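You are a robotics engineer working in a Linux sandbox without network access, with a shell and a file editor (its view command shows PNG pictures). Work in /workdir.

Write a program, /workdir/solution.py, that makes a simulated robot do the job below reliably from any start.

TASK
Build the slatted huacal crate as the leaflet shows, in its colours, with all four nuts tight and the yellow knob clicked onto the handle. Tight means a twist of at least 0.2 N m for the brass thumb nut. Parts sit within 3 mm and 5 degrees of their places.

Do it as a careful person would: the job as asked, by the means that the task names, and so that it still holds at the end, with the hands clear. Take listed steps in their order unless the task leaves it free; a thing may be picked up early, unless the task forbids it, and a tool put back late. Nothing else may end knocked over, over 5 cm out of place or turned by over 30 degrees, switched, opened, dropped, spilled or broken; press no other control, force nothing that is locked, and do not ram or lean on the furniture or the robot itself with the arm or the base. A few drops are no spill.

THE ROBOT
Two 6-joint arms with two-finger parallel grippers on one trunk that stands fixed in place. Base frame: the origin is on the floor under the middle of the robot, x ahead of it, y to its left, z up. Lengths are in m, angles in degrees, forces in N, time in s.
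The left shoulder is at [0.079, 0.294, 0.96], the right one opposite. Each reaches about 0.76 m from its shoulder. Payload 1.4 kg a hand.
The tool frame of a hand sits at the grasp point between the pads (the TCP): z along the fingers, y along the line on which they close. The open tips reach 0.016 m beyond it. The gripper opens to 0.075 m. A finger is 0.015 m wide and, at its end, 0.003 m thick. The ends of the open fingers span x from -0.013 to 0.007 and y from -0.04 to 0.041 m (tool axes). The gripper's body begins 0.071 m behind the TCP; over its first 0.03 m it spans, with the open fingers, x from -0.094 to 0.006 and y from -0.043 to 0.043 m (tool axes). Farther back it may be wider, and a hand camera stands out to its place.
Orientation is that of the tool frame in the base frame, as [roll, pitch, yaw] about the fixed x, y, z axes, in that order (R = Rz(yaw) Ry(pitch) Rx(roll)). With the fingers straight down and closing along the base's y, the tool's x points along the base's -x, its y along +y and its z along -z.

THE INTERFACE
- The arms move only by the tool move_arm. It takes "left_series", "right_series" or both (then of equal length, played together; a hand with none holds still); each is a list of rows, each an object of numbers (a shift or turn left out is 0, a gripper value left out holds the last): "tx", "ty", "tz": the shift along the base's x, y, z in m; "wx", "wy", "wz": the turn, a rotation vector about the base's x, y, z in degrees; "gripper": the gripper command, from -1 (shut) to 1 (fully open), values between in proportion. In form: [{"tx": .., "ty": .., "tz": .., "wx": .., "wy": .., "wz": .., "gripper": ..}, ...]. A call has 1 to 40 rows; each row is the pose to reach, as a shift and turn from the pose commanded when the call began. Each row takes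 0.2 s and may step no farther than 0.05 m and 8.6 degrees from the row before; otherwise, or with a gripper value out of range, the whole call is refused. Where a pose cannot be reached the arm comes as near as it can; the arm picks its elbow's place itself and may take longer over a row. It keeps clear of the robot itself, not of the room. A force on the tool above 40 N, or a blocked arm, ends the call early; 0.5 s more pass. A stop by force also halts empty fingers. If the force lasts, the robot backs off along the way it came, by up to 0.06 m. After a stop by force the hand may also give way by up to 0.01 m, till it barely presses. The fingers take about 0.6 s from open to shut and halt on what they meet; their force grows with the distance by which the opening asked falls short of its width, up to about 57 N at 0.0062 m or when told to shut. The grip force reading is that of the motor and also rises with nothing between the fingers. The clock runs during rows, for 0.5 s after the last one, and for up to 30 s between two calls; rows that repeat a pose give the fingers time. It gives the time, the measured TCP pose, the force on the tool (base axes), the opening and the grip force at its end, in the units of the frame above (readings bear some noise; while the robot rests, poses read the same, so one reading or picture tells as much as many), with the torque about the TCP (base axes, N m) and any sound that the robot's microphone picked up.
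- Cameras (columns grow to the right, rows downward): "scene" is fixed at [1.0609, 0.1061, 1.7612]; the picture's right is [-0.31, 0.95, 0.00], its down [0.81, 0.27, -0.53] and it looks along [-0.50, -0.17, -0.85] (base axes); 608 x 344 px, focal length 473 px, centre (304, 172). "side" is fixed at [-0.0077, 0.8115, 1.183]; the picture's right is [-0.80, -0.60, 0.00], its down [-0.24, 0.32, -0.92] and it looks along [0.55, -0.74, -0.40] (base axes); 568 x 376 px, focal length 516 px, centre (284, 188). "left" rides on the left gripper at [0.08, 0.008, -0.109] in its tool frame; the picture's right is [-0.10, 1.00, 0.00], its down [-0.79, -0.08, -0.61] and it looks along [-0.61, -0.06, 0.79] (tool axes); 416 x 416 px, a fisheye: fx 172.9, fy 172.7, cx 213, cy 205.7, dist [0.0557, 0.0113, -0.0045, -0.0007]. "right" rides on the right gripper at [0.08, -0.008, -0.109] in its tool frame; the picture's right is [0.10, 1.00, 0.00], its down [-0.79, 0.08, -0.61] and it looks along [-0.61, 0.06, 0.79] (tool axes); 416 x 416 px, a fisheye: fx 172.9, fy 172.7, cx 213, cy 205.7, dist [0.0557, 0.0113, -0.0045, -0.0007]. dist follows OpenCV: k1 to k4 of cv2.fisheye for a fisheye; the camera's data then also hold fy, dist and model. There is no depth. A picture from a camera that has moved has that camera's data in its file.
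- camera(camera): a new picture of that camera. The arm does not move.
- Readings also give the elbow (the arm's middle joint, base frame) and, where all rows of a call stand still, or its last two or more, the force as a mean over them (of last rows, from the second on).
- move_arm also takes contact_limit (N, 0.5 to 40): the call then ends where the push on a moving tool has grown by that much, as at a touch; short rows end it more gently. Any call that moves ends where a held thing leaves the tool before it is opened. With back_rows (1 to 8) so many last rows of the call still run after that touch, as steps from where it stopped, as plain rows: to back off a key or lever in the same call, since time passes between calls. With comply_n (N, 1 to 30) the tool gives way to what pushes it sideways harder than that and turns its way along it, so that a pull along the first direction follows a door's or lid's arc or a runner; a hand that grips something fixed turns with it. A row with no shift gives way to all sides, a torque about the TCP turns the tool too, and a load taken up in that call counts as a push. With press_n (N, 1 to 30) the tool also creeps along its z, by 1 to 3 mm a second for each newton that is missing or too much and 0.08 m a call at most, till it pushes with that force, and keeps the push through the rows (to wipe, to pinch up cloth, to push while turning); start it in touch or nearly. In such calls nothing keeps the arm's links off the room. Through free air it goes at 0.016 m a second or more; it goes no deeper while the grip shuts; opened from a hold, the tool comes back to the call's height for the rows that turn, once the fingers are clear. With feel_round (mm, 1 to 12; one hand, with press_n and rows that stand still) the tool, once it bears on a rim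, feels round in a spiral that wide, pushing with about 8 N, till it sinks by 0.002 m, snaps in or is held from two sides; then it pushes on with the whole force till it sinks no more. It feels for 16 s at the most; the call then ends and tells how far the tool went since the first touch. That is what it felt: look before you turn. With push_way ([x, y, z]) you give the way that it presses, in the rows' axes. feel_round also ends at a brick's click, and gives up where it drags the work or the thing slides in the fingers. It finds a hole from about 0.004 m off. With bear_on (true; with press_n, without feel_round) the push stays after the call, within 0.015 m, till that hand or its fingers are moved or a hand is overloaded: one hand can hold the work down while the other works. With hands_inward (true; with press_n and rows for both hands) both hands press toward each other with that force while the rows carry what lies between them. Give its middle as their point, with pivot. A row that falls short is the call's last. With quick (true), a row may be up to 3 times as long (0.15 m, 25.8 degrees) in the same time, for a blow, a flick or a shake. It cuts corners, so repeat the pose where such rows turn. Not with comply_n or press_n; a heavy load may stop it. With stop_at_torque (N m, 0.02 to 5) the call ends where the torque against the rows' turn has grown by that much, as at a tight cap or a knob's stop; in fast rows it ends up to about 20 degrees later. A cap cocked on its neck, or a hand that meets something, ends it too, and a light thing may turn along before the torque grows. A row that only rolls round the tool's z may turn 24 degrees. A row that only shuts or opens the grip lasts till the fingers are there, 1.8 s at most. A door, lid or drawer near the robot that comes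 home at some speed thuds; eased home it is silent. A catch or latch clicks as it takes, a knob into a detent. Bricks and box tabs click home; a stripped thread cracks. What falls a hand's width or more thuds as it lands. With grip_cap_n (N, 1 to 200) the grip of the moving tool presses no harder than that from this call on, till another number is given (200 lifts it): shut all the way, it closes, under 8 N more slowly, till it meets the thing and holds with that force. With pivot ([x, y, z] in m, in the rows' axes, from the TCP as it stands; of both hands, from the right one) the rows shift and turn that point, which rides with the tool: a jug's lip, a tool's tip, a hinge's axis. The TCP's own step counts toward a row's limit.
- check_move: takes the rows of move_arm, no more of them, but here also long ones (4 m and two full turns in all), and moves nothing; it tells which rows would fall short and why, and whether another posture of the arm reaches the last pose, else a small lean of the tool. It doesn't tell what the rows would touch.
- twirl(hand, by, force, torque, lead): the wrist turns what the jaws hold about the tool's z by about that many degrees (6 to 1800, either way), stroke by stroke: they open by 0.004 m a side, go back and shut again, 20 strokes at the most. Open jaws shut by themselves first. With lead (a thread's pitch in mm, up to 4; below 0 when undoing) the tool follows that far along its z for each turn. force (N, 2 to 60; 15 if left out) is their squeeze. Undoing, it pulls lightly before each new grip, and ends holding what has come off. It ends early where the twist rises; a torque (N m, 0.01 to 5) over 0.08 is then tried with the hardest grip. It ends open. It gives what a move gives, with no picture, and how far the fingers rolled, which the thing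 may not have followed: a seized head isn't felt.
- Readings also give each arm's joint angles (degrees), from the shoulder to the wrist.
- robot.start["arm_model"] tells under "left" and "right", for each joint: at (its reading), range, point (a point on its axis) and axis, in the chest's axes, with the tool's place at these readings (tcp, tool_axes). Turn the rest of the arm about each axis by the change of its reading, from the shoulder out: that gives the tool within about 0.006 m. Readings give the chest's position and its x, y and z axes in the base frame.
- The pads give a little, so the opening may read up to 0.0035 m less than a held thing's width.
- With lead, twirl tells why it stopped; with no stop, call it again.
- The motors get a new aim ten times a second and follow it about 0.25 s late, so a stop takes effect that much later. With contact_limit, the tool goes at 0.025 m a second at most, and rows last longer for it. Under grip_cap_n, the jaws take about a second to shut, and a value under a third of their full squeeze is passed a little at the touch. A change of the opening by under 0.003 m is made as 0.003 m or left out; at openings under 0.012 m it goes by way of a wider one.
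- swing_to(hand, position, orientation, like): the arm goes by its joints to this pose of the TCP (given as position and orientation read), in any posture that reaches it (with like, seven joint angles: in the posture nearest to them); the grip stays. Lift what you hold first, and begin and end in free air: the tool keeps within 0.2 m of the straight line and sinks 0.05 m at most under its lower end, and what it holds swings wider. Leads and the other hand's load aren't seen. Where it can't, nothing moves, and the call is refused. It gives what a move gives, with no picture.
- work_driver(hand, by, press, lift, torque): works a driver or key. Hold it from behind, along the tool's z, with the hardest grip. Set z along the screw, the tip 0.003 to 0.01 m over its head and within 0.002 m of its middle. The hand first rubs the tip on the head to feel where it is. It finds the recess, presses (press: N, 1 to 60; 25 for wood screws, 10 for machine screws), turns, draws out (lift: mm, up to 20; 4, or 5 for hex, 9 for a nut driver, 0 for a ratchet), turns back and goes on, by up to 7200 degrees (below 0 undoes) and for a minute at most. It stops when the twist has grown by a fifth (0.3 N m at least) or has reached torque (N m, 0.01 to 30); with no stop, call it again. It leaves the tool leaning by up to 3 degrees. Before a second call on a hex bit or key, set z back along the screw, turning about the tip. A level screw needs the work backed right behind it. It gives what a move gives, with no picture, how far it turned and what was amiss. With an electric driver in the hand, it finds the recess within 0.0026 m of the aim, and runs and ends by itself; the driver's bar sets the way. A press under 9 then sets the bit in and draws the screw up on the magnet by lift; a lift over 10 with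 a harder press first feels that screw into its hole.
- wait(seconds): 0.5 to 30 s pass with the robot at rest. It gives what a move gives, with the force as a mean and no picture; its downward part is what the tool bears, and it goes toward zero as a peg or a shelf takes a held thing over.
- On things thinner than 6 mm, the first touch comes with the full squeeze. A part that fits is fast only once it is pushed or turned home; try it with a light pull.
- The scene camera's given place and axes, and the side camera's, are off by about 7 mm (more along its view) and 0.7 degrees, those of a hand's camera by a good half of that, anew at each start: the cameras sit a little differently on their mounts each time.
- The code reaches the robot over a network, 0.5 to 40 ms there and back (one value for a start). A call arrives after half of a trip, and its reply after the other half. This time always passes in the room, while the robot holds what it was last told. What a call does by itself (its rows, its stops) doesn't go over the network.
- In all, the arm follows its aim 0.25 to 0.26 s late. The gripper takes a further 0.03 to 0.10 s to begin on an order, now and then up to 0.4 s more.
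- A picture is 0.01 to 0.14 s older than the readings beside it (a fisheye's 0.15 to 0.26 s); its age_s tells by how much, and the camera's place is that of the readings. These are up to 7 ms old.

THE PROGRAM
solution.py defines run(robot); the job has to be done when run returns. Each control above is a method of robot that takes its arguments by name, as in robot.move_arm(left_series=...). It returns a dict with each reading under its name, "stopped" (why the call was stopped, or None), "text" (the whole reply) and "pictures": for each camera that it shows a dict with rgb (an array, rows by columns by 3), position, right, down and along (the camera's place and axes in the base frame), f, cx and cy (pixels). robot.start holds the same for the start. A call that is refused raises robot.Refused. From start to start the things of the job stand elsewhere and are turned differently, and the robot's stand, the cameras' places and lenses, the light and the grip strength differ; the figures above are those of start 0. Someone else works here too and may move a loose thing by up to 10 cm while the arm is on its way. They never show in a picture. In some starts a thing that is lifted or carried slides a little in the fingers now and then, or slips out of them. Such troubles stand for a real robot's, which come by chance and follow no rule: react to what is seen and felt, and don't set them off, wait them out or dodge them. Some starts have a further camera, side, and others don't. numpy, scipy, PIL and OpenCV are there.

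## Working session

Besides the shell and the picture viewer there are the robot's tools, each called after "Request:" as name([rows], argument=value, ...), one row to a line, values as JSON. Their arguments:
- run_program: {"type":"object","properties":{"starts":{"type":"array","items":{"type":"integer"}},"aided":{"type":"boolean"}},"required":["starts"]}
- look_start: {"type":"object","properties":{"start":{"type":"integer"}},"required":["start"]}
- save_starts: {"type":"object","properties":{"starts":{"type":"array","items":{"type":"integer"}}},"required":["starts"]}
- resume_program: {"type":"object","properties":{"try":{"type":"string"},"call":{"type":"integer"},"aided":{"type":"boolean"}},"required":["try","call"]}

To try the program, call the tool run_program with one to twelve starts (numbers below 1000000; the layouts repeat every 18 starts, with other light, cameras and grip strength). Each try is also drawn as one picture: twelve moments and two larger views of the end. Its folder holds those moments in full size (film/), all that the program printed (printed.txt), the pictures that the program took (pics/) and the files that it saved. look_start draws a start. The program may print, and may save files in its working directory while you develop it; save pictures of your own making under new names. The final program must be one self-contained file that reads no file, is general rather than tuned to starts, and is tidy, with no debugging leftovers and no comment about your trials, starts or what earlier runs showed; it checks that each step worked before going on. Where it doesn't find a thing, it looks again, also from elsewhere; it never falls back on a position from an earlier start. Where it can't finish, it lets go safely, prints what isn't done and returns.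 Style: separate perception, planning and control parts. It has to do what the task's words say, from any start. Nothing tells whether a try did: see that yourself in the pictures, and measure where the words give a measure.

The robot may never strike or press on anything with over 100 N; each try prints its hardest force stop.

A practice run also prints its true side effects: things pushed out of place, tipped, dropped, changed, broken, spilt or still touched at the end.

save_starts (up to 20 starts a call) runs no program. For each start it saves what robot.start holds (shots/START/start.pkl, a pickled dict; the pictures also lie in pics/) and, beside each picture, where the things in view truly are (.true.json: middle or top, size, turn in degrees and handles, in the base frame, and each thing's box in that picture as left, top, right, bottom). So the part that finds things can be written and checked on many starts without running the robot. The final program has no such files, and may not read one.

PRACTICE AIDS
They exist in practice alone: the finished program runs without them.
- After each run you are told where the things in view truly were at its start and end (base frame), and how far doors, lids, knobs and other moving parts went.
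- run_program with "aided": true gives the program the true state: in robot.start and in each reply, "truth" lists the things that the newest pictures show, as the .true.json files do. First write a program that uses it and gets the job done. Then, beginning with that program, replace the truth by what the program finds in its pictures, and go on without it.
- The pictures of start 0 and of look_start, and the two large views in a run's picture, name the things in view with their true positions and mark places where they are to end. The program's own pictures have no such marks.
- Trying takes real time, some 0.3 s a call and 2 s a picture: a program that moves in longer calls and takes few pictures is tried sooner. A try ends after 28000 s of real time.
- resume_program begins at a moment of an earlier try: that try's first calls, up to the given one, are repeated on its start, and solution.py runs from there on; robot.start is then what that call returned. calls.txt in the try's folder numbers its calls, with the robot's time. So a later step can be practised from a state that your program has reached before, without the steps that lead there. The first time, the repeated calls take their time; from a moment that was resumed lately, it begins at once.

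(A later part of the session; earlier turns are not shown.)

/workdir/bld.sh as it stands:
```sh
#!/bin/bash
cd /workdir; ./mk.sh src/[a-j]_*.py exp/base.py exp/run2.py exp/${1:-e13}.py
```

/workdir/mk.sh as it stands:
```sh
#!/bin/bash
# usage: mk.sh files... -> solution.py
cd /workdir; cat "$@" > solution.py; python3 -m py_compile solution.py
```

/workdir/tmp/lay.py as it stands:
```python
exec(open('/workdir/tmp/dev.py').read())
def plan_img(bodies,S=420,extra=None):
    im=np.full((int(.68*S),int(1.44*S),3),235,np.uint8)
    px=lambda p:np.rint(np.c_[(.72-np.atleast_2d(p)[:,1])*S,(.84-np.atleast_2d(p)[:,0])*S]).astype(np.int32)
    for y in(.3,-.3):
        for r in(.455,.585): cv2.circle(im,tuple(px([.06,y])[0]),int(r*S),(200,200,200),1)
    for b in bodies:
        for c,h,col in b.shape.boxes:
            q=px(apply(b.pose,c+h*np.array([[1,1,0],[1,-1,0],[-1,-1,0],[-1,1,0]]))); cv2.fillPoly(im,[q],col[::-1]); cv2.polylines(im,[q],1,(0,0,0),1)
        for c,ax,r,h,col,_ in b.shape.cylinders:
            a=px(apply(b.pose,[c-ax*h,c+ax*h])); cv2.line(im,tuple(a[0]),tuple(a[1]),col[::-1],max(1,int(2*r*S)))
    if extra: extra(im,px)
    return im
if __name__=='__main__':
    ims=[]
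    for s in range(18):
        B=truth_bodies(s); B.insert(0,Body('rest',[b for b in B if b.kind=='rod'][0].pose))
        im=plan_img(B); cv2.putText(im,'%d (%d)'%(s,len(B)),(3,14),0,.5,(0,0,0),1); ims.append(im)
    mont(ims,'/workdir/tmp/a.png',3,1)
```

```bash
cd /workdir; cat src/i_skills.py
```

```text
# --------------------------------------------------------------------------------------
# Control: handling parts
# --------------------------------------------------------------------------------------

PARK = ((0.26, 0.44, 0.97), 25, 8)
SURVEY = (((0.33, 0.45, 0.95), 75, 10), ((0.52, 0.50, 0.93), 15, 35), ((0.55, 0.27, 0.93), 10, 35),
          ((0.48, 0.08, 0.95), -25, 28), ((0.32, 0.08, 0.95), -85, 10), ((0.36, 0.28, 0.93), -50, 5), PARK)
SECOND_SURVEY = (((0.44, 0.40, 0.88), 40, 15), ((0.46, 0.22, 0.95), -10, 15), ((0.30, 0.30, 0.90), 0, 0), ((0.42, 0.56, 0.90), 60, 25))
TIGHT = 0.38
SEARCH = [radius * rot_z(math.radians(angle))[:2, 0] for radius, angles in
          ((0.0, (0,)), (0.0013, (0, 180, 120, 300, 240, 60)), (0.0026, (0, 180, 45, 225, 135, 315))) for angle in angles]


def mirrored(hand, position, heading, lean):
    """A pose that is given for the left hand, for either hand."""
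    sign = hand.model.sign
    return hand_pose(np.array(position) * (1, sign, 1), heading * sign, lean)


def has_moved(before, body):
    step = difference(before, body.pose)
    return norm(step[:3]) > 0.012 or norm(step[3:]) > 0.12


class Worker:
    """Single moves with the hands, each guided and checked by the hand's camera."""

    def __init__(self, hands, scene):
        self.hands, self.scene = hands, scene
        self.away = []

    def other(self, hand):
        return next(h for h in self.hands if h is not hand)

    def room(self, hand):
        return Room(self.scene, [body for body, _ in hand.load])

    def travel(self, hand, goal, opening=None, beside=None):
        """The other hand gets out of the way first, unless the two are to work beside each other."""
        for other in [h for h in self.away if h not in (hand, beside)]:
            self.park(other)
        self.away = [h for h in self.hands if h in (hand, beside)]
        self.go(hand, goal, opening)

    def go(self, hand, goal, opening=None):
        self.come_free(hand)
        if norm(goal[:3, 3] - hand.tool[:3, 3]) > 0.08:
            hand.correct()
        corners = [hand.tool] + plan_route(hand, self.room(hand), goal, max(hand.opening, opening or 0))
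        poses = []
        for A, B in zip(corners, corners[1:]):
            if np.abs(A - B).max() > 1e-6:
                poses += [*hand.model.swing(A, B, 0.03 if hand.load else 0.04), B]
        hand.must_follow(poses or [goal], opening=opening)

    def park(self, hand):
        self.go(hand, mirrored(hand, *PARK))
        self.away = [h for h in self.away if h is not hand]

    def watch(self, hand, body):
        """Look, and give up the step if the body isn't where it was planned for."""
        before = body.pose.copy()
        view = self.scene.look(hand, body)
        if body not in self.scene.bodies or has_moved(before, body):
            raise Setback(f'the {body.kind} part is not where it was')
        return view

    def close_in(self, hand, body, grasp, opening, hover=HOVER, beside=None):
        """Bring the fingers to a tool pose that is given in the body's frame."""
        self.travel(hand, backed(body.pose @ grasp, hover), opening, beside)
        self.watch(hand, body)
        hand.move(backed(body.pose @ grasp, 0.02))
        hand.settle(backed(body.pose @ grasp, 0.02), 0.002, 1)
        self.watch(hand, body)
        hand.settle(backed(body.pose @ grasp, 0.018), 0.0012, 3)
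        hand.move(backed(body.pose @ grasp, 0.002), 0.007)
        hand.settle(body.pose @ grasp, 0.0012, 2)

    def withdraw(self, hand, distance=HOVER):
        for T in (backed(hand.tool, share * distance) for share in (1, 0.7, 0.4)):
            if hand.model.margin(T) > JOINT_MARGIN / 2:
                return hand.move(T, 0.015)

    def pick(self, hand, body, grasp):
        T, width = GRASPS[body.kind].poses[grasp], GRASPS[body.kind].widths[grasp]
        load = [body] + [b for b in self.scene.of_kind('rod') if body.kind == 'rest' and lies_on(b, body)]
        wide = Room(self.scene, load).fits_hand(np.array([backed(body.pose @ T, d) for d in (0, 0.015, 0.03)]), width + PLAY_WIDE).all()
        log('pick', hand.side, body.kind, body.position.round(3), 'grasp', apply(T, PAD)[0].round(3), np.degrees(np.arccos(-T[2, 2])).round(), wide, 't', hand.reading['time_s'])  # dev
        self.close_in(hand, body, T, width + (PLAY_WIDE if wide else PLAY_NARROW))
        log('    at', (own_step(body.pose @ T, hand.tool)[:3] * 1e3).round(1))  # dev
        hand.grip(0)
        log('    width', hand.opening, width)  # dev
        if not -0.006 < hand.opening - width < 0.003:
            hand.grip(width + PLAY_WIDE)
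            self.withdraw(hand)
            self.scene.look(hand, body)
            raise Setback(f'the grasp on the {body.kind} part failed')
        hold = pose(apply(inv(hand.tool), body.position) * (1, 0, 1), (round_hold(T) if body.kind in ROUND else inv(T))[:3, :3])
        hand.carry([(b, hold @ inv(body.pose) @ b.pose) for b in load])
        hand.grasp = grasp
        hand.move(shifted(hand.tool, 0.016 * UP), 0.006)
        self.withdraw(hand, 0.03)

    def let_go(self, hand, play=PLAY_NARROW):
        hand.carry([])
        hand.grip(hand.opening + play + 0.002)

    def put(self, hand, goal):
        body = hand.load[0][0]
        log('put', hand.side, body.kind, goal[:3, 3].round(3), np.degrees(yaw_of(goal)).round())  # dev
        self.travel(hand, backed(goal @ inv(hand.hold), HOVER))
        self.scene.look(hand)
        T = goal @ inv(hand.hold)
        hand.move(shifted(T, 0.012 * UP), 0.012)
        hand.settle(shifted(T, 0.006 * UP), 0.002, 2)
        hand.move(shifted(T, -0.002 * UP), 0.003, touching=True)
        self.let_go(hand)
        for carried in [body] + [b for b in self.scene.loose if b is not body and lies_on(b, body)]:
            self.scene.lay(carried)
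        self.withdraw(hand)
        self.watch(hand, body)

    def pull_floor(self, hand, T, shift, outcome):
        crate = self.scene.crate
        log('pull', hand.side, T[:3, 3].round(3), shift, 'from', state_of(crate.pose), 'to', outcome, 't', hand.reading['time_s'])  # dev
        self.close_in(hand, crate, inv(crate.pose) @ T, 0.032)
        hand.grip(0, 15)
        if hand.opening > 0.002:
            hand.move(shifted(hand.tool, shift), 0.012)
            crate.pose = pose_of(outcome)
        hand.grip(0.032)
        self.withdraw(hand, 0.06)
        self.scene.look(hand, crate)
        log('    now', state_of(crate.pose))  # dev

    def drag(self, hand, body, T, shift, outcome):
        """Pull a slat over the table with the shut fingertips pressed into one of its holes."""
        log('drag', hand.side, body.kind, T[:3, 3].round(3), shift, 'from', state_of(body.pose), 'to', outcome, 't', hand.reading['time_s'])  # dev
        self.close_in(hand, body, inv(body.pose) @ T, 0.0)
        pressed = shifted(hand.tool, -0.012 * UP)
        hand.must_follow([*line(hand.tool, pressed, 0.004, 1), *line(pressed, shifted(pressed, shift), 0.01, 1)], touching=True)
        body.pose = pose_of(outcome)
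        hand.move(shifted(hand.tool, HOVER * UP), 0.015)
        self.scene.look(hand, body)
        log('    now', state_of(body.pose))  # dev

    # ---- slats onto the posts ----

    def fitted(self, body, place):
        self.scene.loose.remove(body)
        self.scene.crate.add(body.kind, place)
        for hand in self.hands:
            hand.carry([])

    def offsets(self, body, place):
        return lead_offsets(body, self.scene.crate.pose @ place)

    def tool_for(self, hand, place, gap, aside=(0, 0)):
        """The tool's pose that holds its load this far short of a place on the crate. A rod is swung aside, not shifted."""
        kind = hand.load[0][0].kind
        shift = leads(kind)[1] @ (*aside, gap)
        return self.scene.crate.pose @ place @ (swung if kind == 'rod' else pose)(shift) @ inv(hand.hold)

    def line_up(self, hand, place, lift):
        """Bring the load's holes over their posts at this height."""
        for _ in range(5):
            offsets = self.offsets(hand.load[0][0], place) - lift * UP
            log('    over', (offsets * 1e3).round(1).ravel())  # dev
            if norm(offsets[:, :2], axis=1).max() < 0.0008 and np.abs(offsets[:, 2]).max() < 0.004:
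                return
            T = self.tool_for(hand, place, lift + 0.004 * (norm(offsets, axis=1).max() > 0.01))
            hand.approach(T)
            self.watch(hand, self.scene.crate)

    def peck(self, hand, place, rim, aside, depth=0.008):
        """Push the load lightly against a rim, and tell how far short of it the load seems to stop."""
        body, T = hand.load[0][0], self.tool_for(hand, place, rim + 0.005, aside)
        back = unit(T[:3, 3] - self.tool_for(hand, place, rim, aside)[:3, 3])
        gap = self.offsets(body, place)[:, 2].min() - rim
        if gap < 0.002:
            hand.must_follow([shifted(hand.tool, (0.006 - gap) * back)], touching=True)
        if gap < 0.002 or norm(self.offsets(body, place)[:, :2] - aside, axis=1).max() > 0.0008:
            hand.approach(T)
        hand.move(shifted(T, -(0.005 + depth) * back), 0.002, touching=True)
        log('    peck', (np.array(aside) * 1e3).round(1), ((self.offsets(body, place) - rim * UP) * 1e3).round(1).ravel(), hand.force)  # dev
        return self.offsets(body, place)[:, 2].max() - rim

    def lift_off(self, hand, place, rim):
        hand.move(shifted(hand.tool, (rim + 0.006 - self.offsets(hand.load[0][0], place)[:, 2].min()) * UP), 0.006)
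        self.scene.look(hand, self.scene.crate)

    def pass_ends(self, hand, place, top):
        """Try the slat here and there till it is on the ends of both posts."""
        for k, aside in enumerate(SEARCH + SEARCH[:7]):
            if k % 3 == 1:
                self.lift_off(hand, place, top)
            if k == 0 or k % 3 == 1:
                self.line_up(hand, place, top + 0.004)
            if self.peck(hand, place, top, 1.4 * aside, 0.013) < -0.006:
                return
        raise Setback('a slat would not go on the posts')

    def pass_shoulders(self, hand, place, rim):
        """Press the slat on the shoulders below the threads and wobble it till it is past them."""
        body = hand.load[0][0]
        for round_ in range(9):
            if round_ in (3, 6):
                self.lift_off(hand, place, rim)
            T = self.tool_for(hand, place, rim - 0.011)
            hand.must_follow([*wobbling(T, 0.008, round_), *[shifted(T, -0.005 * UP)] * 3], touching=True)
            log('    down', round_, ((self.offsets(body, place)[:, 2] - rim) * 1e3).round(1), np.round(hand.force))  # dev
            if -0.007 < self.offsets(body, place)[:, 2].max() - rim < -0.003:
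                hand.move(shifted(T, -0.01 * UP), 0.005, touching=True)
                log('    deeper', ((self.offsets(body, place)[:, 2] - rim) * 1e3).round(1), np.round(hand.force))  # dev
            if self.offsets(body, place)[:, 2].max() - rim < -0.007:
                return
        raise Setback('a slat sticks at the threads')

    def thread(self, hand, place):
        """Set the held slat on two posts and lead it down to its place."""
        crate, body = self.scene.crate, hand.load[0][0]
        top = POST_TOP - place[2, 3]
        log('thread', hand.side, body.kind, place[:3, 3], 't', hand.reading['time_s'])  # dev
        self.travel(hand, self.tool_for(hand, place, top + 0.022))
        self.watch(hand, crate)
        self.pass_ends(hand, place, top)
        self.pass_shoulders(hand, place, top - THREAD)
        drop, _ = lowest_release(hand.model, self.room(hand), crate.pose @ place, inv(hand.hold), hand.opening + 0.002)
        hand.follow([*line(hand.tool, self.tool_for(hand, place, drop - 0.002), 0.008, 1)], touching=True, contact_limit=15)
        log('    led', drop, (self.offsets(body, place) * 1e3).round(1).ravel())  # dev
        if self.offsets(body, place)[:, 2].max() > drop + 0.007:
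            hand.must_follow(wobbling(self.tool_for(hand, place, drop - 0.004), 0.005), touching=True)
            log('    again', drop, (self.offsets(body, place) * 1e3).round(1).ravel())  # dev
        if self.offsets(body, place)[:, 2].max() > drop + 0.007:
            raise Setback('a slat sticks on the posts')
        self.fitted(body, place)
        self.let_go(hand)
        hand.move(shifted(hand.tool, (top + 0.012 - drop) * UP), 0.02)
        self.scene.look(hand, crate)

    # ---- nuts ----

    def find_post(self, hand, place):
        """A first touch beside the bore tells how low the nut hangs; then try here and there till it sinks."""
        crate, body = self.scene.crate, hand.load[0][0]
        for _ in range(3):
            self.watch(hand, crate)
            self.line_up(hand, place, THREAD + 0.006)
            height = self.peck(hand, place, THREAD, (0, 0.005))
            sight = body.position + NUT_H / 2 * UP - (hand.tool @ hand.mount)[:3, 3]
            hand.carry([(body, inv(hand.tool) @ shifted(body.pose, -np.clip(height, -0.005, 0.007) * sight / sight[2]))])
            hand.move(shifted(hand.tool, 0.008 * UP), 0.004)
            hand.approach(self.tool_for(hand, place, THREAD + 0.006))
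            self.watch(hand, crate)
            if any(self.peck(hand, place, THREAD, aside) < -0.0027 for aside in SEARCH):
                return
            hand.move(shifted(hand.tool, 0.012 * UP), 0.004)
        raise Setback('a nut would not go on its post')

    def start_nut(self, hand, seat):
        """Set the held nut on a post and give it a first turn."""
        body = hand.load[0][0]
        places = plan_stroke(hand.model, self.scene.crate, seat, inv(hand.hold))[3:]
        log('nut', hand.side, seat[:3, 3], len(places), 't', hand.reading['time_s'])  # dev
        self.travel(hand, self.tool_for(hand, places[0], THREAD + 0.018))
        self.find_post(hand, places[0])
        hand.must_follow([self.tool_for(hand, place, THREAD - 0.01) for place in places[::2]], touching=True)
        log('    turned', (self.offsets(body, seat)[0] * 1e3).round(1), hand.force, hand.torque)  # dev
        hand.move(shifted(hand.tool, 0.001 * UP), touching=True)
        self.fitted(body, shifted(seat, NUT_TRAVEL * UP))
        self.let_go(hand)
        self.withdraw(hand, 0.025)

    def stroke(self, hand, seat, places, pace, force, torque):
        """Take the nut anew and turn it through these places; the angle turned, and whether the torque stopped it."""
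        crate = self.scene.crate
        self.watch(hand, crate)
        hand.settle(crate.pose @ places[0] @ NUT_GRIP, 0.0012, 2)
        hand.grip(0, force)
        if abs(hand.opening - 2 * NUT_R) > 0.004:
            if hand.opening < 2 * NUT_COLLAR_R:
                crate.take_off(seat, 0.01)
            raise Setback('a nut is not where it should be')
        start, way = hand.tool, [shifted(crate.pose @ place @ NUT_GRIP, -0.001 * UP) for place in places]
        free = hand.follow([T for A, B in zip(way, way[1:]) for T in line(A, B, 1, pace)], touching=True, stop_at_torque=torque)
        turned = (yaw_of(start) - yaw_of(hand.tool) + 0.3) % (2 * math.pi) - 0.3
        log('    stroke', round(math.degrees(turned)), 'w', hand.opening, hand.force, hand.torque, (hand.reading['stopped'] or '')[:60], (state_of(crate.pose) * (1e3, 1e3, 57.3)).round(1), hand.reading['time_s'], hand.reading.get('heard', ''))  # dev
        stiff = 'torque' in (hand.reading['stopped'] or '') or hand.torque[2] > torque + 0.03
        self.let_go(hand)
        return turned, stiff

    def turn_back(self, hand, places):
        """With the fingers open round the nut, go back to the first of its places."""
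        way = self.scene.crate.pose @ places @ NUT_GRIP
        now = np.argmin([norm(rotvec(inv(hand.tool) @ T)) for T in way])
        hand.must_follow([*way[now::-5], way[0], way[0]], quick=True)

    def reach_nut(self, hand, place, beside=None):
        crate = self.scene.crate
        self.close_in(hand, crate, place @ NUT_GRIP, 2 * NUT_R + PLAY_NARROW + 0.002, 0.03, beside)

    def run_down(self, hand, seat):
        """Turn a nut down its thread till it bears."""
        crate, lift = self.scene.crate, NUT_TRAVEL
        log('run down', hand.side, seat[:3, 3])  # dev
        self.reach_nut(hand, shifted(plan_stroke(hand.model, crate, seat, NUT_GRIP)[0], lift * UP))
        for _ in range(24):
            places = pose(lift * UP) @ plan_stroke(hand.model, crate, seat, NUT_GRIP)
            self.turn_back(hand, places)
            turned, stiff = self.stroke(hand, seat, places[::2], 0.15, 20, 0.12)
            lift = max(0.0, lift - PITCH * turned / (2 * math.pi))
            if stiff:
                break
        self.withdraw(hand, 0.025)
        log('    lift', lift)  # dev
        crate.take_off(seat, 0.01)
        crate.add('nut', seat)

    def tighten(self, hand, seat, helper):
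        """Tighten a nut that bears, while the other hand holds the crate; True once it has twice withstood the torque."""
        places = plan_stroke(hand.model, self.scene.crate, seat, NUT_GRIP)
        strokes = [places[max(0, len(places) // 2 + first):][:7] for first in (-9, -4, 2)]
        log('tighten', hand.side, seat[:3, 3])  # dev
        self.reach_nut(hand, strokes[0][0], helper)
        withstood = 0
        for places in strokes * 3:
            if withstood < 2:
                withstood += self.stroke(hand, seat, places, 0.03, 200, TIGHT)[1]
        self.withdraw(hand, 0.03)
        return withstood == 2

    def hold_crate(self, hand, beside=None):
        """Take the nearer lug and bear down on it a little."""
        self.close_in(hand, self.scene.crate, plan_lug_grasp(hand, self.scene), LUG_W + PLAY_WIDE, beside=beside)
        hand.grip(0)
        log('hold', hand.side, hand.opening)  # dev
        hand.move(shifted(hand.tool, -0.008 * UP), 0.004, touching=True)

    def release_crate(self, hand):
        hand.move(shifted(hand.tool, 0.001 * UP), 0.004, touching=True)
        self.let_go(hand, PLAY_WIDE)
        self.withdraw(hand)

    # ---- the handle ----

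    def pass_eye(self, hand, seat, rim, aim):
        """Try the rod here and there till it goes well past a lug's face."""
        for aside in aim + 1.5 * np.array(SEARCH * 2):
            hand.approach(self.tool_for(hand, seat, rim + 0.007, aside))
            self.watch(hand, self.scene.crate)
            if self.peck(hand, seat, rim, aside, 0.012) < -0.005:
                hand.move(self.tool_for(hand, seat, rim - 0.024, aside), 0.004, touching=True)
                log('      pushed', ((self.offsets(hand.load[0][0], seat)[0] - rim * UP) * 1e3).round(1), hand.force)  # dev
                if self.offsets(hand.load[0][0], seat)[0, 2] < rim - 0.015:
                    return
            hand.move(self.tool_for(hand, seat, rim + 0.007, aside), 0.004, touching=True)
        raise Setback('the rod would not go into an eye')

    def push_rod(self, hand, seat, gap, aim, pace):
        hand.move(self.tool_for(hand, seat, gap, aim), pace, touching=True, contact_limit=12)
        self.watch(hand, self.scene.crate)
        log('      at', (self.offsets(hand.load[0][0], seat)[0] * 1e3).round(1), hand.force)  # dev
        if self.offsets(hand.load[0][0], seat)[0, 2] > gap + 0.016:
            raise Setback('the rod sticks in an eye')

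    def insert_rod(self, hand, seat):
        """Lead the held rod through both eyes while the other hand holds the crate."""
        crate, body, helper = self.scene.crate, hand.load[0][0], self.other(hand)
        first, second = ROD_L - HEAD_L, SPIGOT + LUG_T
        log('rod', hand.side, 't', hand.reading['time_s'])  # dev
        self.travel(hand, self.tool_for(hand, seat, first + 0.025))
        self.hold_crate(helper, hand)
        self.scene.look(helper, crate)
        self.watch(hand, crate)
        self.line_up(hand, seat, first + 0.007)
        # The tip sinks as it presses, so it is aimed a little high.
        aim = ((0.0015 * UP - tip_shift(self.watch(hand, crate), body)) @ leads('rod')[1])[:2]
        self.pass_eye(hand, seat, first, aim)
        for gap in (0.14, 0.085, second + 0.014):
            self.push_rod(hand, seat, gap, aim, 0.01)
        self.pass_eye(hand, seat, second, aim)
        self.push_rod(hand, seat, -0.008, aim, 0.004)
        self.fitted(body, seat)
        self.let_go(hand)
        self.release_crate(helper)
        self.withdraw(hand)

    def find_tip(self, hand, seat):
        """Try the knob here and there till it goes onto the rod's tip; the pictures tell, for the crate may give way instead."""
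        self.line_up(hand, seat, SPIGOT + 0.006)
        for aside in SEARCH * 2:
            self.peck(hand, seat, SPIGOT, 1.3 * aside, 0.012)
            self.watch(hand, self.scene.crate)
            log('      seen', ((self.offsets(hand.load[0][0], seat)[0] - SPIGOT * UP) * 1e3).round(1))  # dev
            if self.offsets(hand.load[0][0], seat)[0, 2] < SPIGOT - 0.003:
                return
        raise Setback("the knob would not go onto the rod's tip")

    def click_on(self, hand, rod_seat):
        """Push the held knob on the rod's tip while the other hand pushes against it at the rod's head."""
        crate, body, seat, helper = self.scene.crate, hand.load[0][0], rod_seat @ KNOB_SEAT, self.other(hand)
        log('knob', hand.side, 't', hand.reading['time_s'])  # dev
        self.travel(hand, self.tool_for(hand, seat, SPIGOT + 0.025))
        self.close_in(helper, crate, rod_seat @ GRASPS['rod'].poses[-1], 2 * HEAD_R + PLAY_WIDE, beside=hand)
        helper.grip(0)
        log('    head', helper.opening)  # dev
        if abs(helper.opening - 2 * HEAD_R) > 0.005:
            raise Setback("the rod's head is not where it should be")
        along = (crate.pose @ rod_seat)[:3, 0]
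        helper.move(shifted(helper.tool, 0.008 * along), 0.003, touching=True)
        self.scene.look(hand, crate)
        self.find_tip(hand, seat)
        if not press_together(hand, helper, along):
            raise Setback('the knob did not click')
        self.fitted(body, seat)
        for step in (self.let_go, self.withdraw):
            step(hand)
            step(helper)

    def move_crate(self, hand, grasp, goal):
        """Slide the finished crate over the table by its handle."""
        crate = self.scene.crate
        log('crate', hand.side, state_of(goal))  # dev
        self.close_in(hand, crate, grasp, 2 * ROD_R + PLAY_WIDE)
        hand.grip(0)
        if abs(hand.opening - 2 * ROD_R) > 0.005:
            raise Setback('the grasp on the handle failed')
        hand.must_follow([shifted(T, 0.003 * UP) for T in line(hand.tool, goal @ grasp, 0.012, 0.05)], touching=True)
        hand.move(shifted(hand.tool, -0.002 * UP), touching=True)
        crate.pose = pose_of(state_of(hand.tool @ inv(grasp)))
        self.let_go(hand, PLAY_WIDE)
        self.withdraw(hand)
        self.scene.look(hand, crate)

    # ---- after a setback ----

    def come_free(self, hand):
        """Let go of whatever a hand holds fast, or draw its load back out of the crate."""
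        if hand.shut and not hand.load:
            self.let_go(hand, PLAY_WIDE)
            self.withdraw(hand)
        elif hand.load:
            body, crate = hand.load[0][0], Room(self.scene, self.scene.loose)
            back, points = body.pose[:3, :3] @ leads(body.kind)[1][:, 2], outline_points(body.shape)
            clear = [d for d in np.arange(0, 0.27, 0.01) if crate.clear(shifted(body.pose, d * back + 0.003 * UP), points, 0)]
            if clear and clear[0] > 0:
                log('  draw back', clear[0])  # dev
                hand.move(shifted(hand.tool, (clear[0] + 0.008) * back), 0.006, touching=True)

    def back_off(self, hand):
        """Get a hand and its load out of whatever they were at."""
        if hand.load and hand.opening < 0.006:
            log('  lost', hand.load[0][0].kind)  # dev
            self.scene.loose = [b for b in self.scene.loose if b not in dict(hand.load)]
            hand.carry([])
        if hand.shut:
            self.come_free(hand)
        elif hand in self.away:
            self.withdraw(hand)

    def look_round(self, wanted):
        """Look over the table from one place after another till a part of this kind turns up."""
        for spec, hand in itertools.product(SURVEY + SECOND_SURVEY, self.hands):
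            if wanted in self.scene.missing() and not hand.load:
                with contextlib.suppress(Setback):
                    self.go(hand, mirrored(hand, *spec))
                    self.scene.look(hand)


def press_together(hand, helper, along):
    """Push the hands toward each other, harder and harder, while both stay where they are; True at a snap."""
    pair, ways = (hand, helper), (-along, along)
    starts, aims = [h.tool for h in pair], [h.aim for h in pair]
    pushes, snapped = [np.zeros(6), np.zeros(6)], False
    for _ in range(14):
        errors = [difference(h.tool, T) for h, T in zip(pair, starts)]
        closed = (errors[0] - errors[1])[:3] @ along
        errors[0][:3] -= closed * along
        for h, push, error, way in zip(pair, pushes, errors, ways):
            push += 0.8 * error + np.r_[0.007 * way + 0.0007 * h.force[2] * UP, 0, 0, 0]
        reading = move_together(pair, [displaced(T, push) for T, push in zip(aims, pushes)])
        log('    press %.1f' % (closed * 1e3), hand.force, helper.force, (errors[0][:3] * 1e3).round(1), (errors[1][:3] * 1e3).round(1), (reading['stopped'] or '')[:70], reading.get('heard'))  # dev
        snapped = heard(reading, 'snap') or heard(reading, 'click')
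        if snapped or not ran_through(reading) or norm(hand.force) > 35:
            break
    move_together(pair, aims)
    log('    eased %.1f' % (1e3 * (difference(hand.tool, starts[0]) - difference(helper.tool, starts[1]))[:3] @ along), hand.force, helper.force)  # dev
    return snapped


def wobbling(T, size, round_=0):
    """Poses that cross over a pose to and fro and twist a little, in a way that changes from round to round."""
    phases = (np.arange(1, 17) + 16 * round_) * math.pi / 4
    return [displaced(T, size * np.r_[math.sin(a) * rot_z(0.18 * a)[:, 0], 0, 0, 4.4 * math.sin(0.69 * a)]) for a in phases] + [T]
```

```bash
cd /workdir; cat src/j_job.py; cat tmp/mock.py
```

```text
# --------------------------------------------------------------------------------------
# The job
# --------------------------------------------------------------------------------------

MOST_STEPS, MOST_SETBACKS = 150, 9


def take_shots(hands, poses):
    shots = []
    for hand in hands:
        for spec in poses:
            T = mirrored(hand, *spec)
            hand.follow([*hand.model.swing(hand.tool, T, 0.04), T], opening=0)
            shots.append(Shot(hand))
    return shots


def map_shots(hands, shots):
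    """Calibrate both arms by the survey shots; returns the parts that they show."""
    rough = [(shot, slats) for shot in shots for slats in [rough_slats(shot.view)] if slats]
    Calibration(hands, [shot for shot, _ in rough]).by_edges([slats for _, slats in rough], (7, 6, 4, 3, 2, 1.5))
    calibration = Calibration(hands, shots)
    for shot, T in zip(shots, calibration.cameras(calibration.errors)):
        shot.view.pose = T
        shot.found = find(shot.view, KIT)
    for gate in (0, 0.02, 0.01):
        calibration.by_pairs(gate)
    bodies = [body.may_slide(0.01, 0.05) for body in merge_findings(shots)]
    calibration.by_edges([[b for b in bodies if norm(b.position - shot.view.pose[:3, 3]) < 0.5] for shot in shots], (6, 4, 3, 2, 1.5))
    return bodies


def survey(hands):
    """Look over the table from above, and from more places if the floor doesn't show."""
    shots = []
    for poses in (SURVEY, SECOND_SURVEY + (PARK,)):
        shots += take_shots(hands, poses)
        bodies = map_shots(hands, shots)
        if any(body.kind == 'floor' for body in bodies):
            return Scene(bodies, *table_maps([shot.view for shot in shots], bodies))
    return None


def area_of(states, outline, margin):
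    area = np.zeros(MAP_SIZE, np.uint8)
    for points in placed(np.asarray(states), outline):
        cv2.fillConvexPoly(area, cv2.convexHull(np.column_stack(cells(points)[::-1]).astype(np.int32)), 1)
    return cv2.dilate(area, disc(margin)) > 0


class Job:
    """Decides on the next step from what is known to be done."""

    def __init__(self, hands, scene):
        self.hands, self.scene, self.worker = hands, scene, Worker(hands, scene)
        near_edge = MAP_CORNER[0] + MAP_CELL * scene.table[:, cells((0, 0))[1]].argmax()
        self.station = np.array([max(0.37, near_edge + 0.08), 0.035, math.pi / 2])
        self.tight, self.rest_home, self.setbacks = set(), None, 0

    def usual_takers(self, body):
        grasps = GRASPS[body.kind]
        if body.kind == 'rod':
            return [(hand, grasps.poses[g], grasps.widths[g]) for _, hand, g, _ in self.rod_options(pose_of(self.station))]
        return [(hand, grasps.poses[g], grasps.widths[g]) for hand in self.hands for g in np.argsort(grasps.costs)[:4]]

    def shift(self, body, wanted, reserved, later=None):
        """Move a part to a better spot, the rod together with its rest; False if there is no way to."""
        for rest in [rest for rest in self.scene.of_kind('rest') if lies_on(body, rest)]:
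            body, wanted = rest, [(hand, inv(rest.pose) @ body.pose @ T, width) for hand, T, width in wanted]
        if body.kind == 'rest' and self.rest_home is None:
            self.rest_home = body.pose.copy()
        relay = plan_relay(self.scene, self.hands, body, wanted, reserved, later)
        if relay:
            hand, grasp, spot = relay
            self.worker.pick(hand, body, grasp)
            self.worker.put(hand, pose(spot[:3, 3], (spot @ GRASPS[body.kind].poses[grasp] @ hand.hold)[:3, :3]))
            return True
        drag = plan_finger_drag(self.scene, self.hands, body) if body.kind in LAYERS else None
        if drag:
            self.worker.drag(drag[0], body, *drag[1:])
        return bool(drag)

    def put_down(self, hand):
        """Put what a hand holds on the nearest free spot."""
        load = [body for body, _ in hand.load]
        reserved = area_of([state_of(self.scene.crate.pose), self.station], DECK_OUTLINE, 0.02)
        spots = free_spots(self.scene, load[0], load, reserved)
        spots[:, 2, 3] += max(0.0, 0.002 - apply(inv(hand.hold), TIP_CORNERS)[:, 2].min())
        poses = spots @ inv(hand.hold)
        costs = reach_costs(hand.model, poses) + 5 * norm(poses[:, :3, 3] - hand.tool[:3, 3], axis=1)
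        best = np.argsort(costs)[:300]
        costs = costs[best] + grasp_costs(hand.model, Room(self.scene, load), poses[best], np.full(len(best), hand.opening + 0.002))
        if not np.isfinite(costs).any():
            raise Setback('there is no room to put a part down')
        self.worker.put(hand, spots[best[costs.argmin()]])

    def bring_floor(self):
        """Clear one part out of the floor's way, or pull the floor nearer to its station. False once it is there."""
        scene, state = self.scene, state_of(self.scene.crate.pose)
        pull, passed = None, [state]
        if station_miss(state, self.station) > 1:
            for strokes in plan_floor_strokes(scene, self.hands, self.station)[:40]:
                pull = plan_post_pull(scene, self.hands, *strokes[0])
                if pull:
                    passed = np.vstack([states for _, _, states in strokes])
                    break
            else:
                raise Setback('the floor is out of reach')
        around = area_of([self.station], DECK_OUTLINE, 0.02)
        in_the_way = around | area_of(passed, DECK_OUTLINE, 0.003)
        reserved = area_of(np.vstack([passed, np.linspace(state, self.station, 8)]), DECK_OUTLINE, 0.045)
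        later = later_room(scene, pose_of(self.station))
        blockers = [b for b in scene.loose if in_the_way[cells(apply(b.pose, b.shape.edges[:, :3]))].any()
                    or not pull and b.kind != 'rest' and norm(b.position[:2] - self.station[:2]) < 0.22 and boxed_in(self.hands, later, b)]
        blockers = [next((rod for rod in scene.of_kind('rod') if lies_on(rod, b)), b) for b in blockers]
        for body in sorted(dict.fromkeys(blockers), key=lambda b: (b.kind != 'rod', b.position[0])):
            if self.shift(body, self.usual_takers(body), reserved, later):
                return True
            log('  cannot shift', body.kind)  # dev
        if pull:
            self.worker.pull_floor(*pull, np.r_[strokes[0][1], 0], strokes[0][2][-1])
        return bool(pull)

    def fetch(self, kind, options):
        """Pick up a part for the cheapest of the options (cost, hand, grasp, place) and return hand and place.

        Where none can be had so, bring one nearer and return None."""
        scene, grasps = self.scene, GRASPS[kind]
        for hand in [hand for hand in self.hands if hand.load]:
            fitting = [o for o in options if hand.load[0][0].kind == kind and o[1] is hand and o[2] == hand.grasp]
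            if fitting and (self.setbacks % 3 or kind == 'rod'):
                return hand, min(fitting, key=lambda o: o[0])[3]
            return self.put_down(hand)
        if not scene.of_kind(kind):
            self.worker.look_round(kind)
        bodies = scene.of_kind(kind)
        if not bodies or not options:
            raise Setback(f'there is no {kind} part to be had')
        costs = {(hand, body): pick_costs(hand, scene, body) for hand in self.hands for body in bodies}
        _, body, (_, hand, grasp, place) = min(((o[0] + costs[o[1], b][o[2]], b, o) for o in options for b in bodies), key=lambda c: c[0])
        if np.isfinite(costs[hand, body][grasp]):
            self.worker.pick(hand, body, grasp)
            return hand, place
        best = sorted(options, key=lambda o: o[0] + grasps.costs[o[2]])
        wanted = [(h, grasps.poses[g], grasps.widths[g]) for hand in self.hands for _, h, g, _ in [o for o in best if o[1] is hand][:6]]
        reserved = area_of([state_of(scene.crate.pose)], DECK_OUTLINE, 0.02)
        for body in sorted(bodies, key=lambda b: min(hand.model.distance(b.position) for hand in self.hands)):
            if self.shift(body, wanted, reserved):
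                return None
        raise Setback(f'no {kind} part is within reach')

    def add_slat(self, kind, places):
        crate, grasps, room = self.scene.crate, GRASPS[kind], Room(self.scene)
        options = [(lowest_release(hand.model, room, crate.pose @ place, grasps.poses[g], grasps.widths[g])[1], hand, g, place)
                   for hand in self.hands for place in places for g in np.flatnonzero(grasps.costs < 0.8)]
        taken = self.fetch(kind, [option for option in options if np.isfinite(option[0])])
        if taken:
            self.worker.thread(*taken)

    def add_nut(self, seats):
        crate, grasps, options = self.scene.crate, GRASPS['nut'], []
        for hand, seat, (first, lean) in itertools.product(self.hands, seats, enumerate(LEANS)):
            stroke = len(plan_stroke(hand.model, crate, seat, grasps.poses[first])) if 18 <= lean <= 39 else 0
            if stroke >= 22:
                options += [(20 / stroke, hand, g, seat) for g in range(first, len(grasps.costs), len(LEANS))]
        taken = self.fetch('nut', options)
        if taken:
            self.worker.start_nut(*taken)

    def turner(self, seat):
        """The hand that best turns the nut at this seat."""
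        crate = self.scene.crate
        return max(self.hands, key=lambda hand: len(plan_stroke(hand.model, crate, seat, NUT_GRIP))
                   - 100 * hand.model.distance(apply(crate.pose, seat[:3, 3])))

    def tighten_nuts(self, numbers):
        hand = self.turner(NUT_SEATS[numbers[0]])
        helper = self.worker.other(hand)
        self.worker.hold_crate(helper)
        for number in [n for n in numbers if self.turner(NUT_SEATS[n]) is hand]:
            if self.worker.tighten(hand, NUT_SEATS[number], helper):
                self.tight.add(number)
            else:
                self.scene.crate.take_off(NUT_SEATS[number], 0.01)
                self.scene.crate.add('nut', STARTED_NUTS[number])
        self.worker.release_crate(helper)

    def rod_options(self, crate_pose):
        """The hand leans so far that its camera sees the rod's tip between the fingers."""
        grasps = GRASPS['rod']
        options = [(sliding_cost(hand.model, crate_pose @ seat, 'rod', inv(T), ROD_L + 0.01), hand, g, seat)
                   for hand in self.hands for seat in ROD_SEATS for g, T in enumerate(grasps.poses)
                   if LEANS[g] > 30 and (crate_pose @ seat)[1, 0] * hand.model.sign < 0]
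        return [option for option in options if np.isfinite(option[0])]

    def add_rod(self):
        taken = self.fetch('rod', self.rod_options(self.scene.crate.pose))
        if taken:
            self.worker.insert_rod(*taken)

    def add_knob(self, rod_seat):
        crate, grasps = self.scene.crate, GRASPS['knob']
        hand = next(hand for hand in self.hands if (crate.pose @ rod_seat)[1, 0] * hand.model.sign > 0)
        options = [(sliding_cost(hand.model, crate.pose @ rod_seat @ KNOB_SEAT, 'knob', round_hold(T), SPIGOT + 0.03), hand, g, rod_seat)
                   for g, T in enumerate(grasps.poses) if round_hold(T)[2, 0] < -0.3]
        taken = self.fetch('knob', [option for option in options if np.isfinite(option[0])])
        if taken:
            self.worker.click_on(*taken)

    def rest_is_home(self):
        return self.rest_home is None or any(norm(difference(rest.pose, self.rest_home) * np.repeat([1, 0.1], 3)) < 0.025
                                             for rest in self.scene.of_kind('rest'))

    def return_rest(self):
        """The rod's rest goes back to where it stood; the crate makes room for it first."""
        scene, grasps, home = self.scene, GRASPS['rest'], self.rest_home
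        place, outline = [state_of(home)], rim(REST_L / 2, REST_W / 2)
        if area_of(place, outline, 0.035)[cells(apply(scene.crate.pose, DECK_OUTLINE))].any():
            return self.worker.move_crate(*plan_crate_move(scene, self.hands, area_of(place, outline, 0.055)))
        room = Room(scene, scene.of_kind('rest'))
        options = [(cost, hand, g, home) for hand in self.hands
                   for g, cost in enumerate(grasp_costs(hand.model, room, home @ grasps.poses, grasps.widths)) if np.isfinite(cost)]
        taken = self.fetch('rest', options)
        if taken:
            self.worker.put(*taken)

    def tasks(self):
        """What is left to do, in the leaflet's order: a name and an action that brings it a step further."""
        crate = self.scene.crate
        for layer, kind in enumerate(LAYERS):
            places = crate.free(slat_places(layer))
            if places:
                yield f'layer {layer + 1} of the slats', functools.partial(self.add_slat, kind, places + [T @ HALF_TURN for T in places])
        for seat, started in zip(NUT_SEATS, STARTED_NUTS):
            if not crate.free([started]):
                yield 'running a nut down', functools.partial(self.worker.run_down, self.turner(seat), seat)
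        if crate.free(NUT_SEATS):
            yield 'setting the nuts on', functools.partial(self.add_nut, crate.free(NUT_SEATS))
        if len(self.tight) < len(POSTS):
            yield 'tightening the nuts', functools.partial(self.tighten_nuts, sorted(set(range(len(POSTS))) - self.tight))
        if not crate.place_of('rod'):
            yield 'the handle rod', self.add_rod
        if not crate.place_of('knob'):
            yield 'the knob', lambda: self.add_knob(crate.place_of('rod')[0])
        if not self.rest_is_home():
            yield "putting the rod's rest back", self.return_rest

    def step(self):
        """Do the next thing that the job needs. False when nothing is left."""
        if not (self.scene.crate.parts or any(hand.load for hand in self.hands)) and self.bring_floor():
            return True
        for _, action in self.tasks():
            action()
            return True
        return False

    def work(self, refusal):
        """Go on step by step till all is done, or till setbacks leave no hope of getting further."""
        for _ in range(MOST_STEPS):
            before = len(self.scene.crate.parts), len(self.tight)
            try:
                if not self.step():
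                    return
            except (Setback, refusal) as setback:
                print(f'Setback: {setback}')
                log('SETBACK', self.hands[0].robot.n, setback)  # dev
                self.setbacks += 1
                for hand in sorted(self.hands, key=lambda hand: not hand.load):
                    with contextlib.suppress(Setback, refusal):
                        self.worker.back_off(hand)
            if (len(self.scene.crate.parts), len(self.tight)) > before:
                self.setbacks = 0
            if self.setbacks >= MOST_SETBACKS:
                return

    def finish(self, refusal):
        """Put down what is still held, and take the hands clear."""
        for hand in sorted(self.hands, key=lambda hand: not hand.load):
            with contextlib.suppress(Setback, refusal):
                if hand.load:
                    self.put_down(hand)
            with contextlib.suppress(Setback, refusal):
                if hand.load:
                    self.worker.let_go(hand)
                    self.worker.withdraw(hand)
                self.worker.park(hand)


def run(robot):
    hands = [Hand(robot, side) for side in ('left', 'right')]
    scene = survey(hands)
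    if scene is None:
        print("Nothing is done: the crate's floor was not found.")
        return
    job = Job(hands, scene)
    try:
        job.work(robot.Refused)
    finally:
        job.finish(robot.Refused)
    left = list(dict.fromkeys(name for name, _ in job.tasks()))
    print(f"Not done: {', '.join(left)}." if left else 'The crate is built.')
exec(open('/workdir/tmp/dev.py').read())
LOG=[]; import re
def log(*a):
    if not str(a[0]).startswith('    '): LOG.append(a)
class MH(Hand):
    force=torque=np.zeros(3)
    def __init__(s,side):
        s.side=side; s.model=ArmModel(side); s.load=[]; s.shut=False; s.lag=np.zeros(6); s.reading={'time_s':0,'stopped':None,'text':''}; s.w=0; s.aim=None; s.robot=type("R",(),dict(camera=lambda s,**k:0,n=0))(); s.mount=pose((.08,0,-.109))
        s.reading[side+'_force']=np.zeros(3)
    def _read_pose(s): return s.aim
    opening=property(lambda s:s.w)
    def _send(s,aims,opening=None,**kw):
        for a in aims:
            if s.model.chain.margin(s.model.chain.inverse(a))<-.02: LOG.append(('LIMIT',s.side,np.degrees(s.model.chain.inverse(a)).round())); break
        s.aim=aims[-1]; s.reading['time_s']+=len(aims)*.2+.5; s.carry(s.load)
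        if opening is not None: s.w=opening or (getattr(s,'next_w',0) if 'grip_cap_n' in kw else 0)
        s.reading['stopped']='torque' if 'stop_at_torque' in kw else None
        return True
class MW(Worker):
    def pick(s,hand,body,g): hand.next_w=GRASPS[body.kind].widths[g]-.002; super().pick(hand,body,g)
    def pull_floor(s,hand,*a): hand.next_w=.006; super().pull_floor(hand,*a)
    def stroke(s,hand,*a): hand.next_w=.025; return super().stroke(hand,*a)
    def hold_crate(s,hand,*a): hand.next_w=.032; return super().hold_crate(hand,*a)
    def click_on(s,hand,*a): s.other(hand).next_w=.022; return super().click_on(hand,*a)
    def move_crate(s,hand,*a): hand.next_w=.011; return super().move_crate(hand,*a)
press_together=lambda *a:True
Scene.look=lambda s,h,f=None:None
def mock_job(sc,H):
    J=Job(H,sc); J.worker=MW(H,sc); return J
def scene_of(s):
    d=pickle.load(open('/workdir/tmp/scenes.pkl','rb'))[s]; H=[MH('left'),MH('right')]
    for h,e in zip(H,d['errors']): h.model.set_errors(e); h.aim=h._nominal(mirrored(h,*PARK))
    return Scene([Body(k,T) for k,T in d['bodies']],d['table'],d['other']),H
def brief(a):
    if a[0]=='pick': return '%s:%s(%d,%d)'%(a[1][0],a[2],a[5]*1e3,a[6])
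    if a[0]=='put': return '>%.2f,%.2f'%tuple(a[3][:2])
    if a[0]=='pull': return 'PULL%s%d'%(a[1][0],np.linalg.norm(a[3])*100)
    if a[0]=='drag': return 'DRAG%s-%s%d'%(a[1][0],a[2],np.linalg.norm(a[4])*100)
    if a[0]=='crate': return 'CRATE%s%.2f'%(a[1][0],a[2][1])
    if a[0]=='thread': return '#'
    if a[0] in('nut','run down','tighten','hold','rod','knob'): return a[0].upper()[:4].strip()+a[1][0]+(str(a[3]) if a[0]=='nut' else '')
    return ' '.join(map(str,a))
if __name__=='__main__':
    exec(open('/workdir/tmp/lay.py').read().split("if __name__")[0].split('\n',1)[1]); ims=[]
    for s in map(int,sys.argv[1:]):
        sc,H=scene_of(s); J=mock_job(sc,H); LOG.clear(); t=time.time(); ims.append(plan_img(sc.bodies)); shown=False
        try:
            for k in range(80):
                if not J.step(): break
                if sc.crate.parts and not shown: ims.append(plan_img(sc.bodies)); shown=True
        except Setback as e: LOG.append(('SETBACK',e))
        if not shown: ims.append(plan_img(sc.bodies))
        ims.append(plan_img(sc.bodies))
        print(s,'cpu %.0f robot %.0f'%(time.time()-t,sum(h.reading['time_s'] for h in H)),re.sub(r'[lr]:(short|red|white|green|blue)\S+ #','#',' '.join(map(brief,LOG))).replace('# ','#').replace('l:nut(0,18) NUTl','N'))
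    mont(ims,'/workdir/tmp/a.png',3,.8)
```

```bash
cd /workdir; sed -i 's/^press_together=lambda \*a:True/press_together=lambda *a:True; tip_shift=lambda *a:np.zeros(3)/' tmp/mock.py; time timeout 500 python tmp/mock.py 0 1 4 6 2>&1 | tail -20; cat exp/base.py exp/run2.py
```

```text
0 cpu 17 robot 1123 r:rest(70,18) >0.40,-0.60 l:nut(0,0) >0.40,0.30 l:red(-47,45) >0.38,0.46 PULLr16 PULLr16 PULLr4 ##############N53 RUNl N53 RUNr N52 RUNl l:nut(0,39) NUTl36 RUNr HOLDr TIGHl TIGHl HOLDl TIGHr TIGHr r:rod(-114,32) RODr HOLDl l:knob(0,32) >0.40,0.30 l:knob(0,30) KNOBl CRATEl0.18 r:rest(-70,18) >0.41,-0.07
1 cpu 19 robot 1132 r:rest(70,45) >0.46,-0.40 l:nut(0,0) >0.36,0.38 l:red(-5,25) >0.58,0.16 PULLr9 l:white(5,18) >0.34,0.44 l:nut(0,0) >0.48,0.36 ##############N53 RUNl N53 RUNl N53 RUNr l:nut(0,39) NUTl36 RUNr HOLDr TIGHl TIGHl HOLDl TIGHr TIGHr r:rod(-114,32) RODr HOLDl l:knob(0,22) KNOBl CRATEl0.20 r:rest(-70,18) >0.31,-0.04
4 cpu 24 robot 1242 r:rest(-70,18) >0.62,-0.38 l:nut(0,0) >0.34,0.28 r:nut(0,0) >0.38,-0.30 l:nut(0,0) >0.34,0.22 r:nut(0,0) >0.42,-0.26 PULLl16 PULLr9 PULLl4 DRAGl-red4 l:red(-33,25) >0.38,0.38 #######DRAGl-white7 ##DRAGr-short12 #####N53 RUNl N53 RUNl r:nut(0,18) NUTr52 RUNr r:nut(0,18) NUTr52 RUNr HOLDr TIGHl TIGHl HOLDl TIGHr TIGHr r:rod(-114,32) RODr HOLDl r:knob(0,0) >0.36,-0.14 l:knob(0,30) KNOBl CRATEl0.13 r:rest(-70,18) >0.37,-0.11
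6 cpu 17 robot 1166 r:rest(-70,18) >0.42,-0.26 l:nut(0,0) >0.40,0.32 r:blue(0,18) >0.48,-0.28 r:blue(0,18) >0.28,-0.26 PULLl16 PULLl16 PULLl2 ##############N53 RUNr N53 RUNl N53 RUNl l:nut(0,25) NUTl32 RUNr HOLDl TIGHr TIGHr HOLDr TIGHl TIGHl r:rod(-114,32) RODr HOLDl r:knob(0,25) >0.30,0.22 l:knob(0,38) KNOBl CRATEl0.41 r:rest(-70,18) >0.35,0.16

import pickle, time, os
np.set_printoptions(precision=4, suppress=True, linewidth=170)
class Rec:
    """development recorder"""
    def __init__(self, robot):
        self._r=robot; self.start=robot.start; self.Refused=robot.Refused; self.n=0
        self.f=open('log.pkl','wb'); self._put('start',{},robot.start)
    def _put(self,name,kw,r):
        r=dict(r); r['pictures']={c:dict({k:v for k,v in p.items() if k!='rgb'},png=cv2.imencode('.png',p['rgb'])[1]) for c,p in r.get('pictures',{}).items()}
        pickle.dump((self.n,name,kw,r),self.f); self.f.flush()
    def __getattr__(self,name):
        fn=getattr(self._r,name)
        def call(**kw):
            r=fn(**kw); self.n+=1; self._put(name,kw,r); return r
        return call

_logf=open('dev.txt','w')
def log(*a): print(*a,file=_logf); _logf.flush()

import traceback, glob
exec_src=None
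def dump_state(job, robot):
    sc = job.scene; B = sc.bodies
    d = dict(hands=[dict(errors=h.model.errors, drift=h.model.drift, lag=h.lag, mount=h.mount, aim=h.aim, reading={k: v for k, v in h.reading.items() if k != 'pictures'},
                         grasp=h.grasp, shut=h.shut, load=[(B.index(b), T) for b, T in h.load]) for h in job.hands],
             bodies=[(b.kind, b.pose) for b in B], parts=sc.crate.parts, table=np.packbits(sc.table), clutter=np.packbits(sc.clutter),
             away=[h.side for h in job.worker.away],
             extra={k: v for k, v in vars(job).items() if k not in ('hands', 'scene', 'worker')})
    pickle.dump(d, open('state_%d.pkl' % robot.n, 'wb'))
def load_state(robot, path):
    d = pickle.load(open(path, 'rb')); hands = []
    un = lambda a: np.unpackbits(a).reshape(MAP_SIZE) > 0
    sc = Scene([Body(k, T) for k, T in d['bodies']], un(d['table']), un(d['clutter']))
    for k, T in d['parts']: sc.crate.add(k, T)
    for side, s in zip(('left', 'right'), d['hands']):
        h = Hand.__new__(Hand); h.robot, h.side, h.model = robot, side, ArmModel(side)
        h.model.set_errors(s['errors']); h.model.drift = s['drift']; h.lag, h.mount, h.aim, h.reading = s['lag'], s['mount'], s['aim'], s['reading']
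        h.load = [(sc.bodies[i], T) for i, T in s['load']]; h.grasp = s.get('grasp'); h.shut = s.get('shut', bool(h.load)); hands.append(h)
    job = Job(hands, sc); job.worker.away = [h for h in hands if h.side in d['away']]
    vars(job).update(d['extra'])
    return job
_run, _step = run, Job.step
def step(job):
    robot = job.hands[0].robot
    dump_state(job, robot); log('== step call', robot.n, 'cpu', round(time.process_time()), 't', max(h.reading['time_s'] for h in job.hands))
    Job.last = job
    if robot.n > MAXCALLS: return False
    return _step(job)
Job.step = step
def run(robot):
    robot = Rec(robot)
    try:
        if robot.start['time_s'] > 1:
            robot.n = RESUME[1]; job = load_state(robot, '/workdir/runs/%s/state_%d.pkl' % RESUME)
            job.work(robot.Refused); job.finish(robot.Refused); print('left:', [name for name, _ in job.tasks()][:1])
        else:
            _run(robot)
    except Exception:
        log(traceback.format_exc()); print(traceback.format_exc()[-400:])
    job = Job.last; dump_state(job, robot); log('== end call', robot.n); print('calls', robot.n)
    robot.camera(camera='scene')
real	1m18.032s
user	1m16.947s
sys	0m1.055s
```

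```bash
cd /workdir; ./bld.sh; rm -rf src_027; cp -r src src_027; python -c "import ast;ast.parse(open('solution.py').read())"; tail -3 solution.py; df -h . | tail -1
```

```text
    job = Job.last; dump_state(job, robot); log('== end call', robot.n); print('calls', robot.n)
    robot.camera(camera='scene')
MOST_SETBACKS=4; MAXCALLS=2300; RESUME=None
/dev/vda        252G  5.6G   76G   7% /
```

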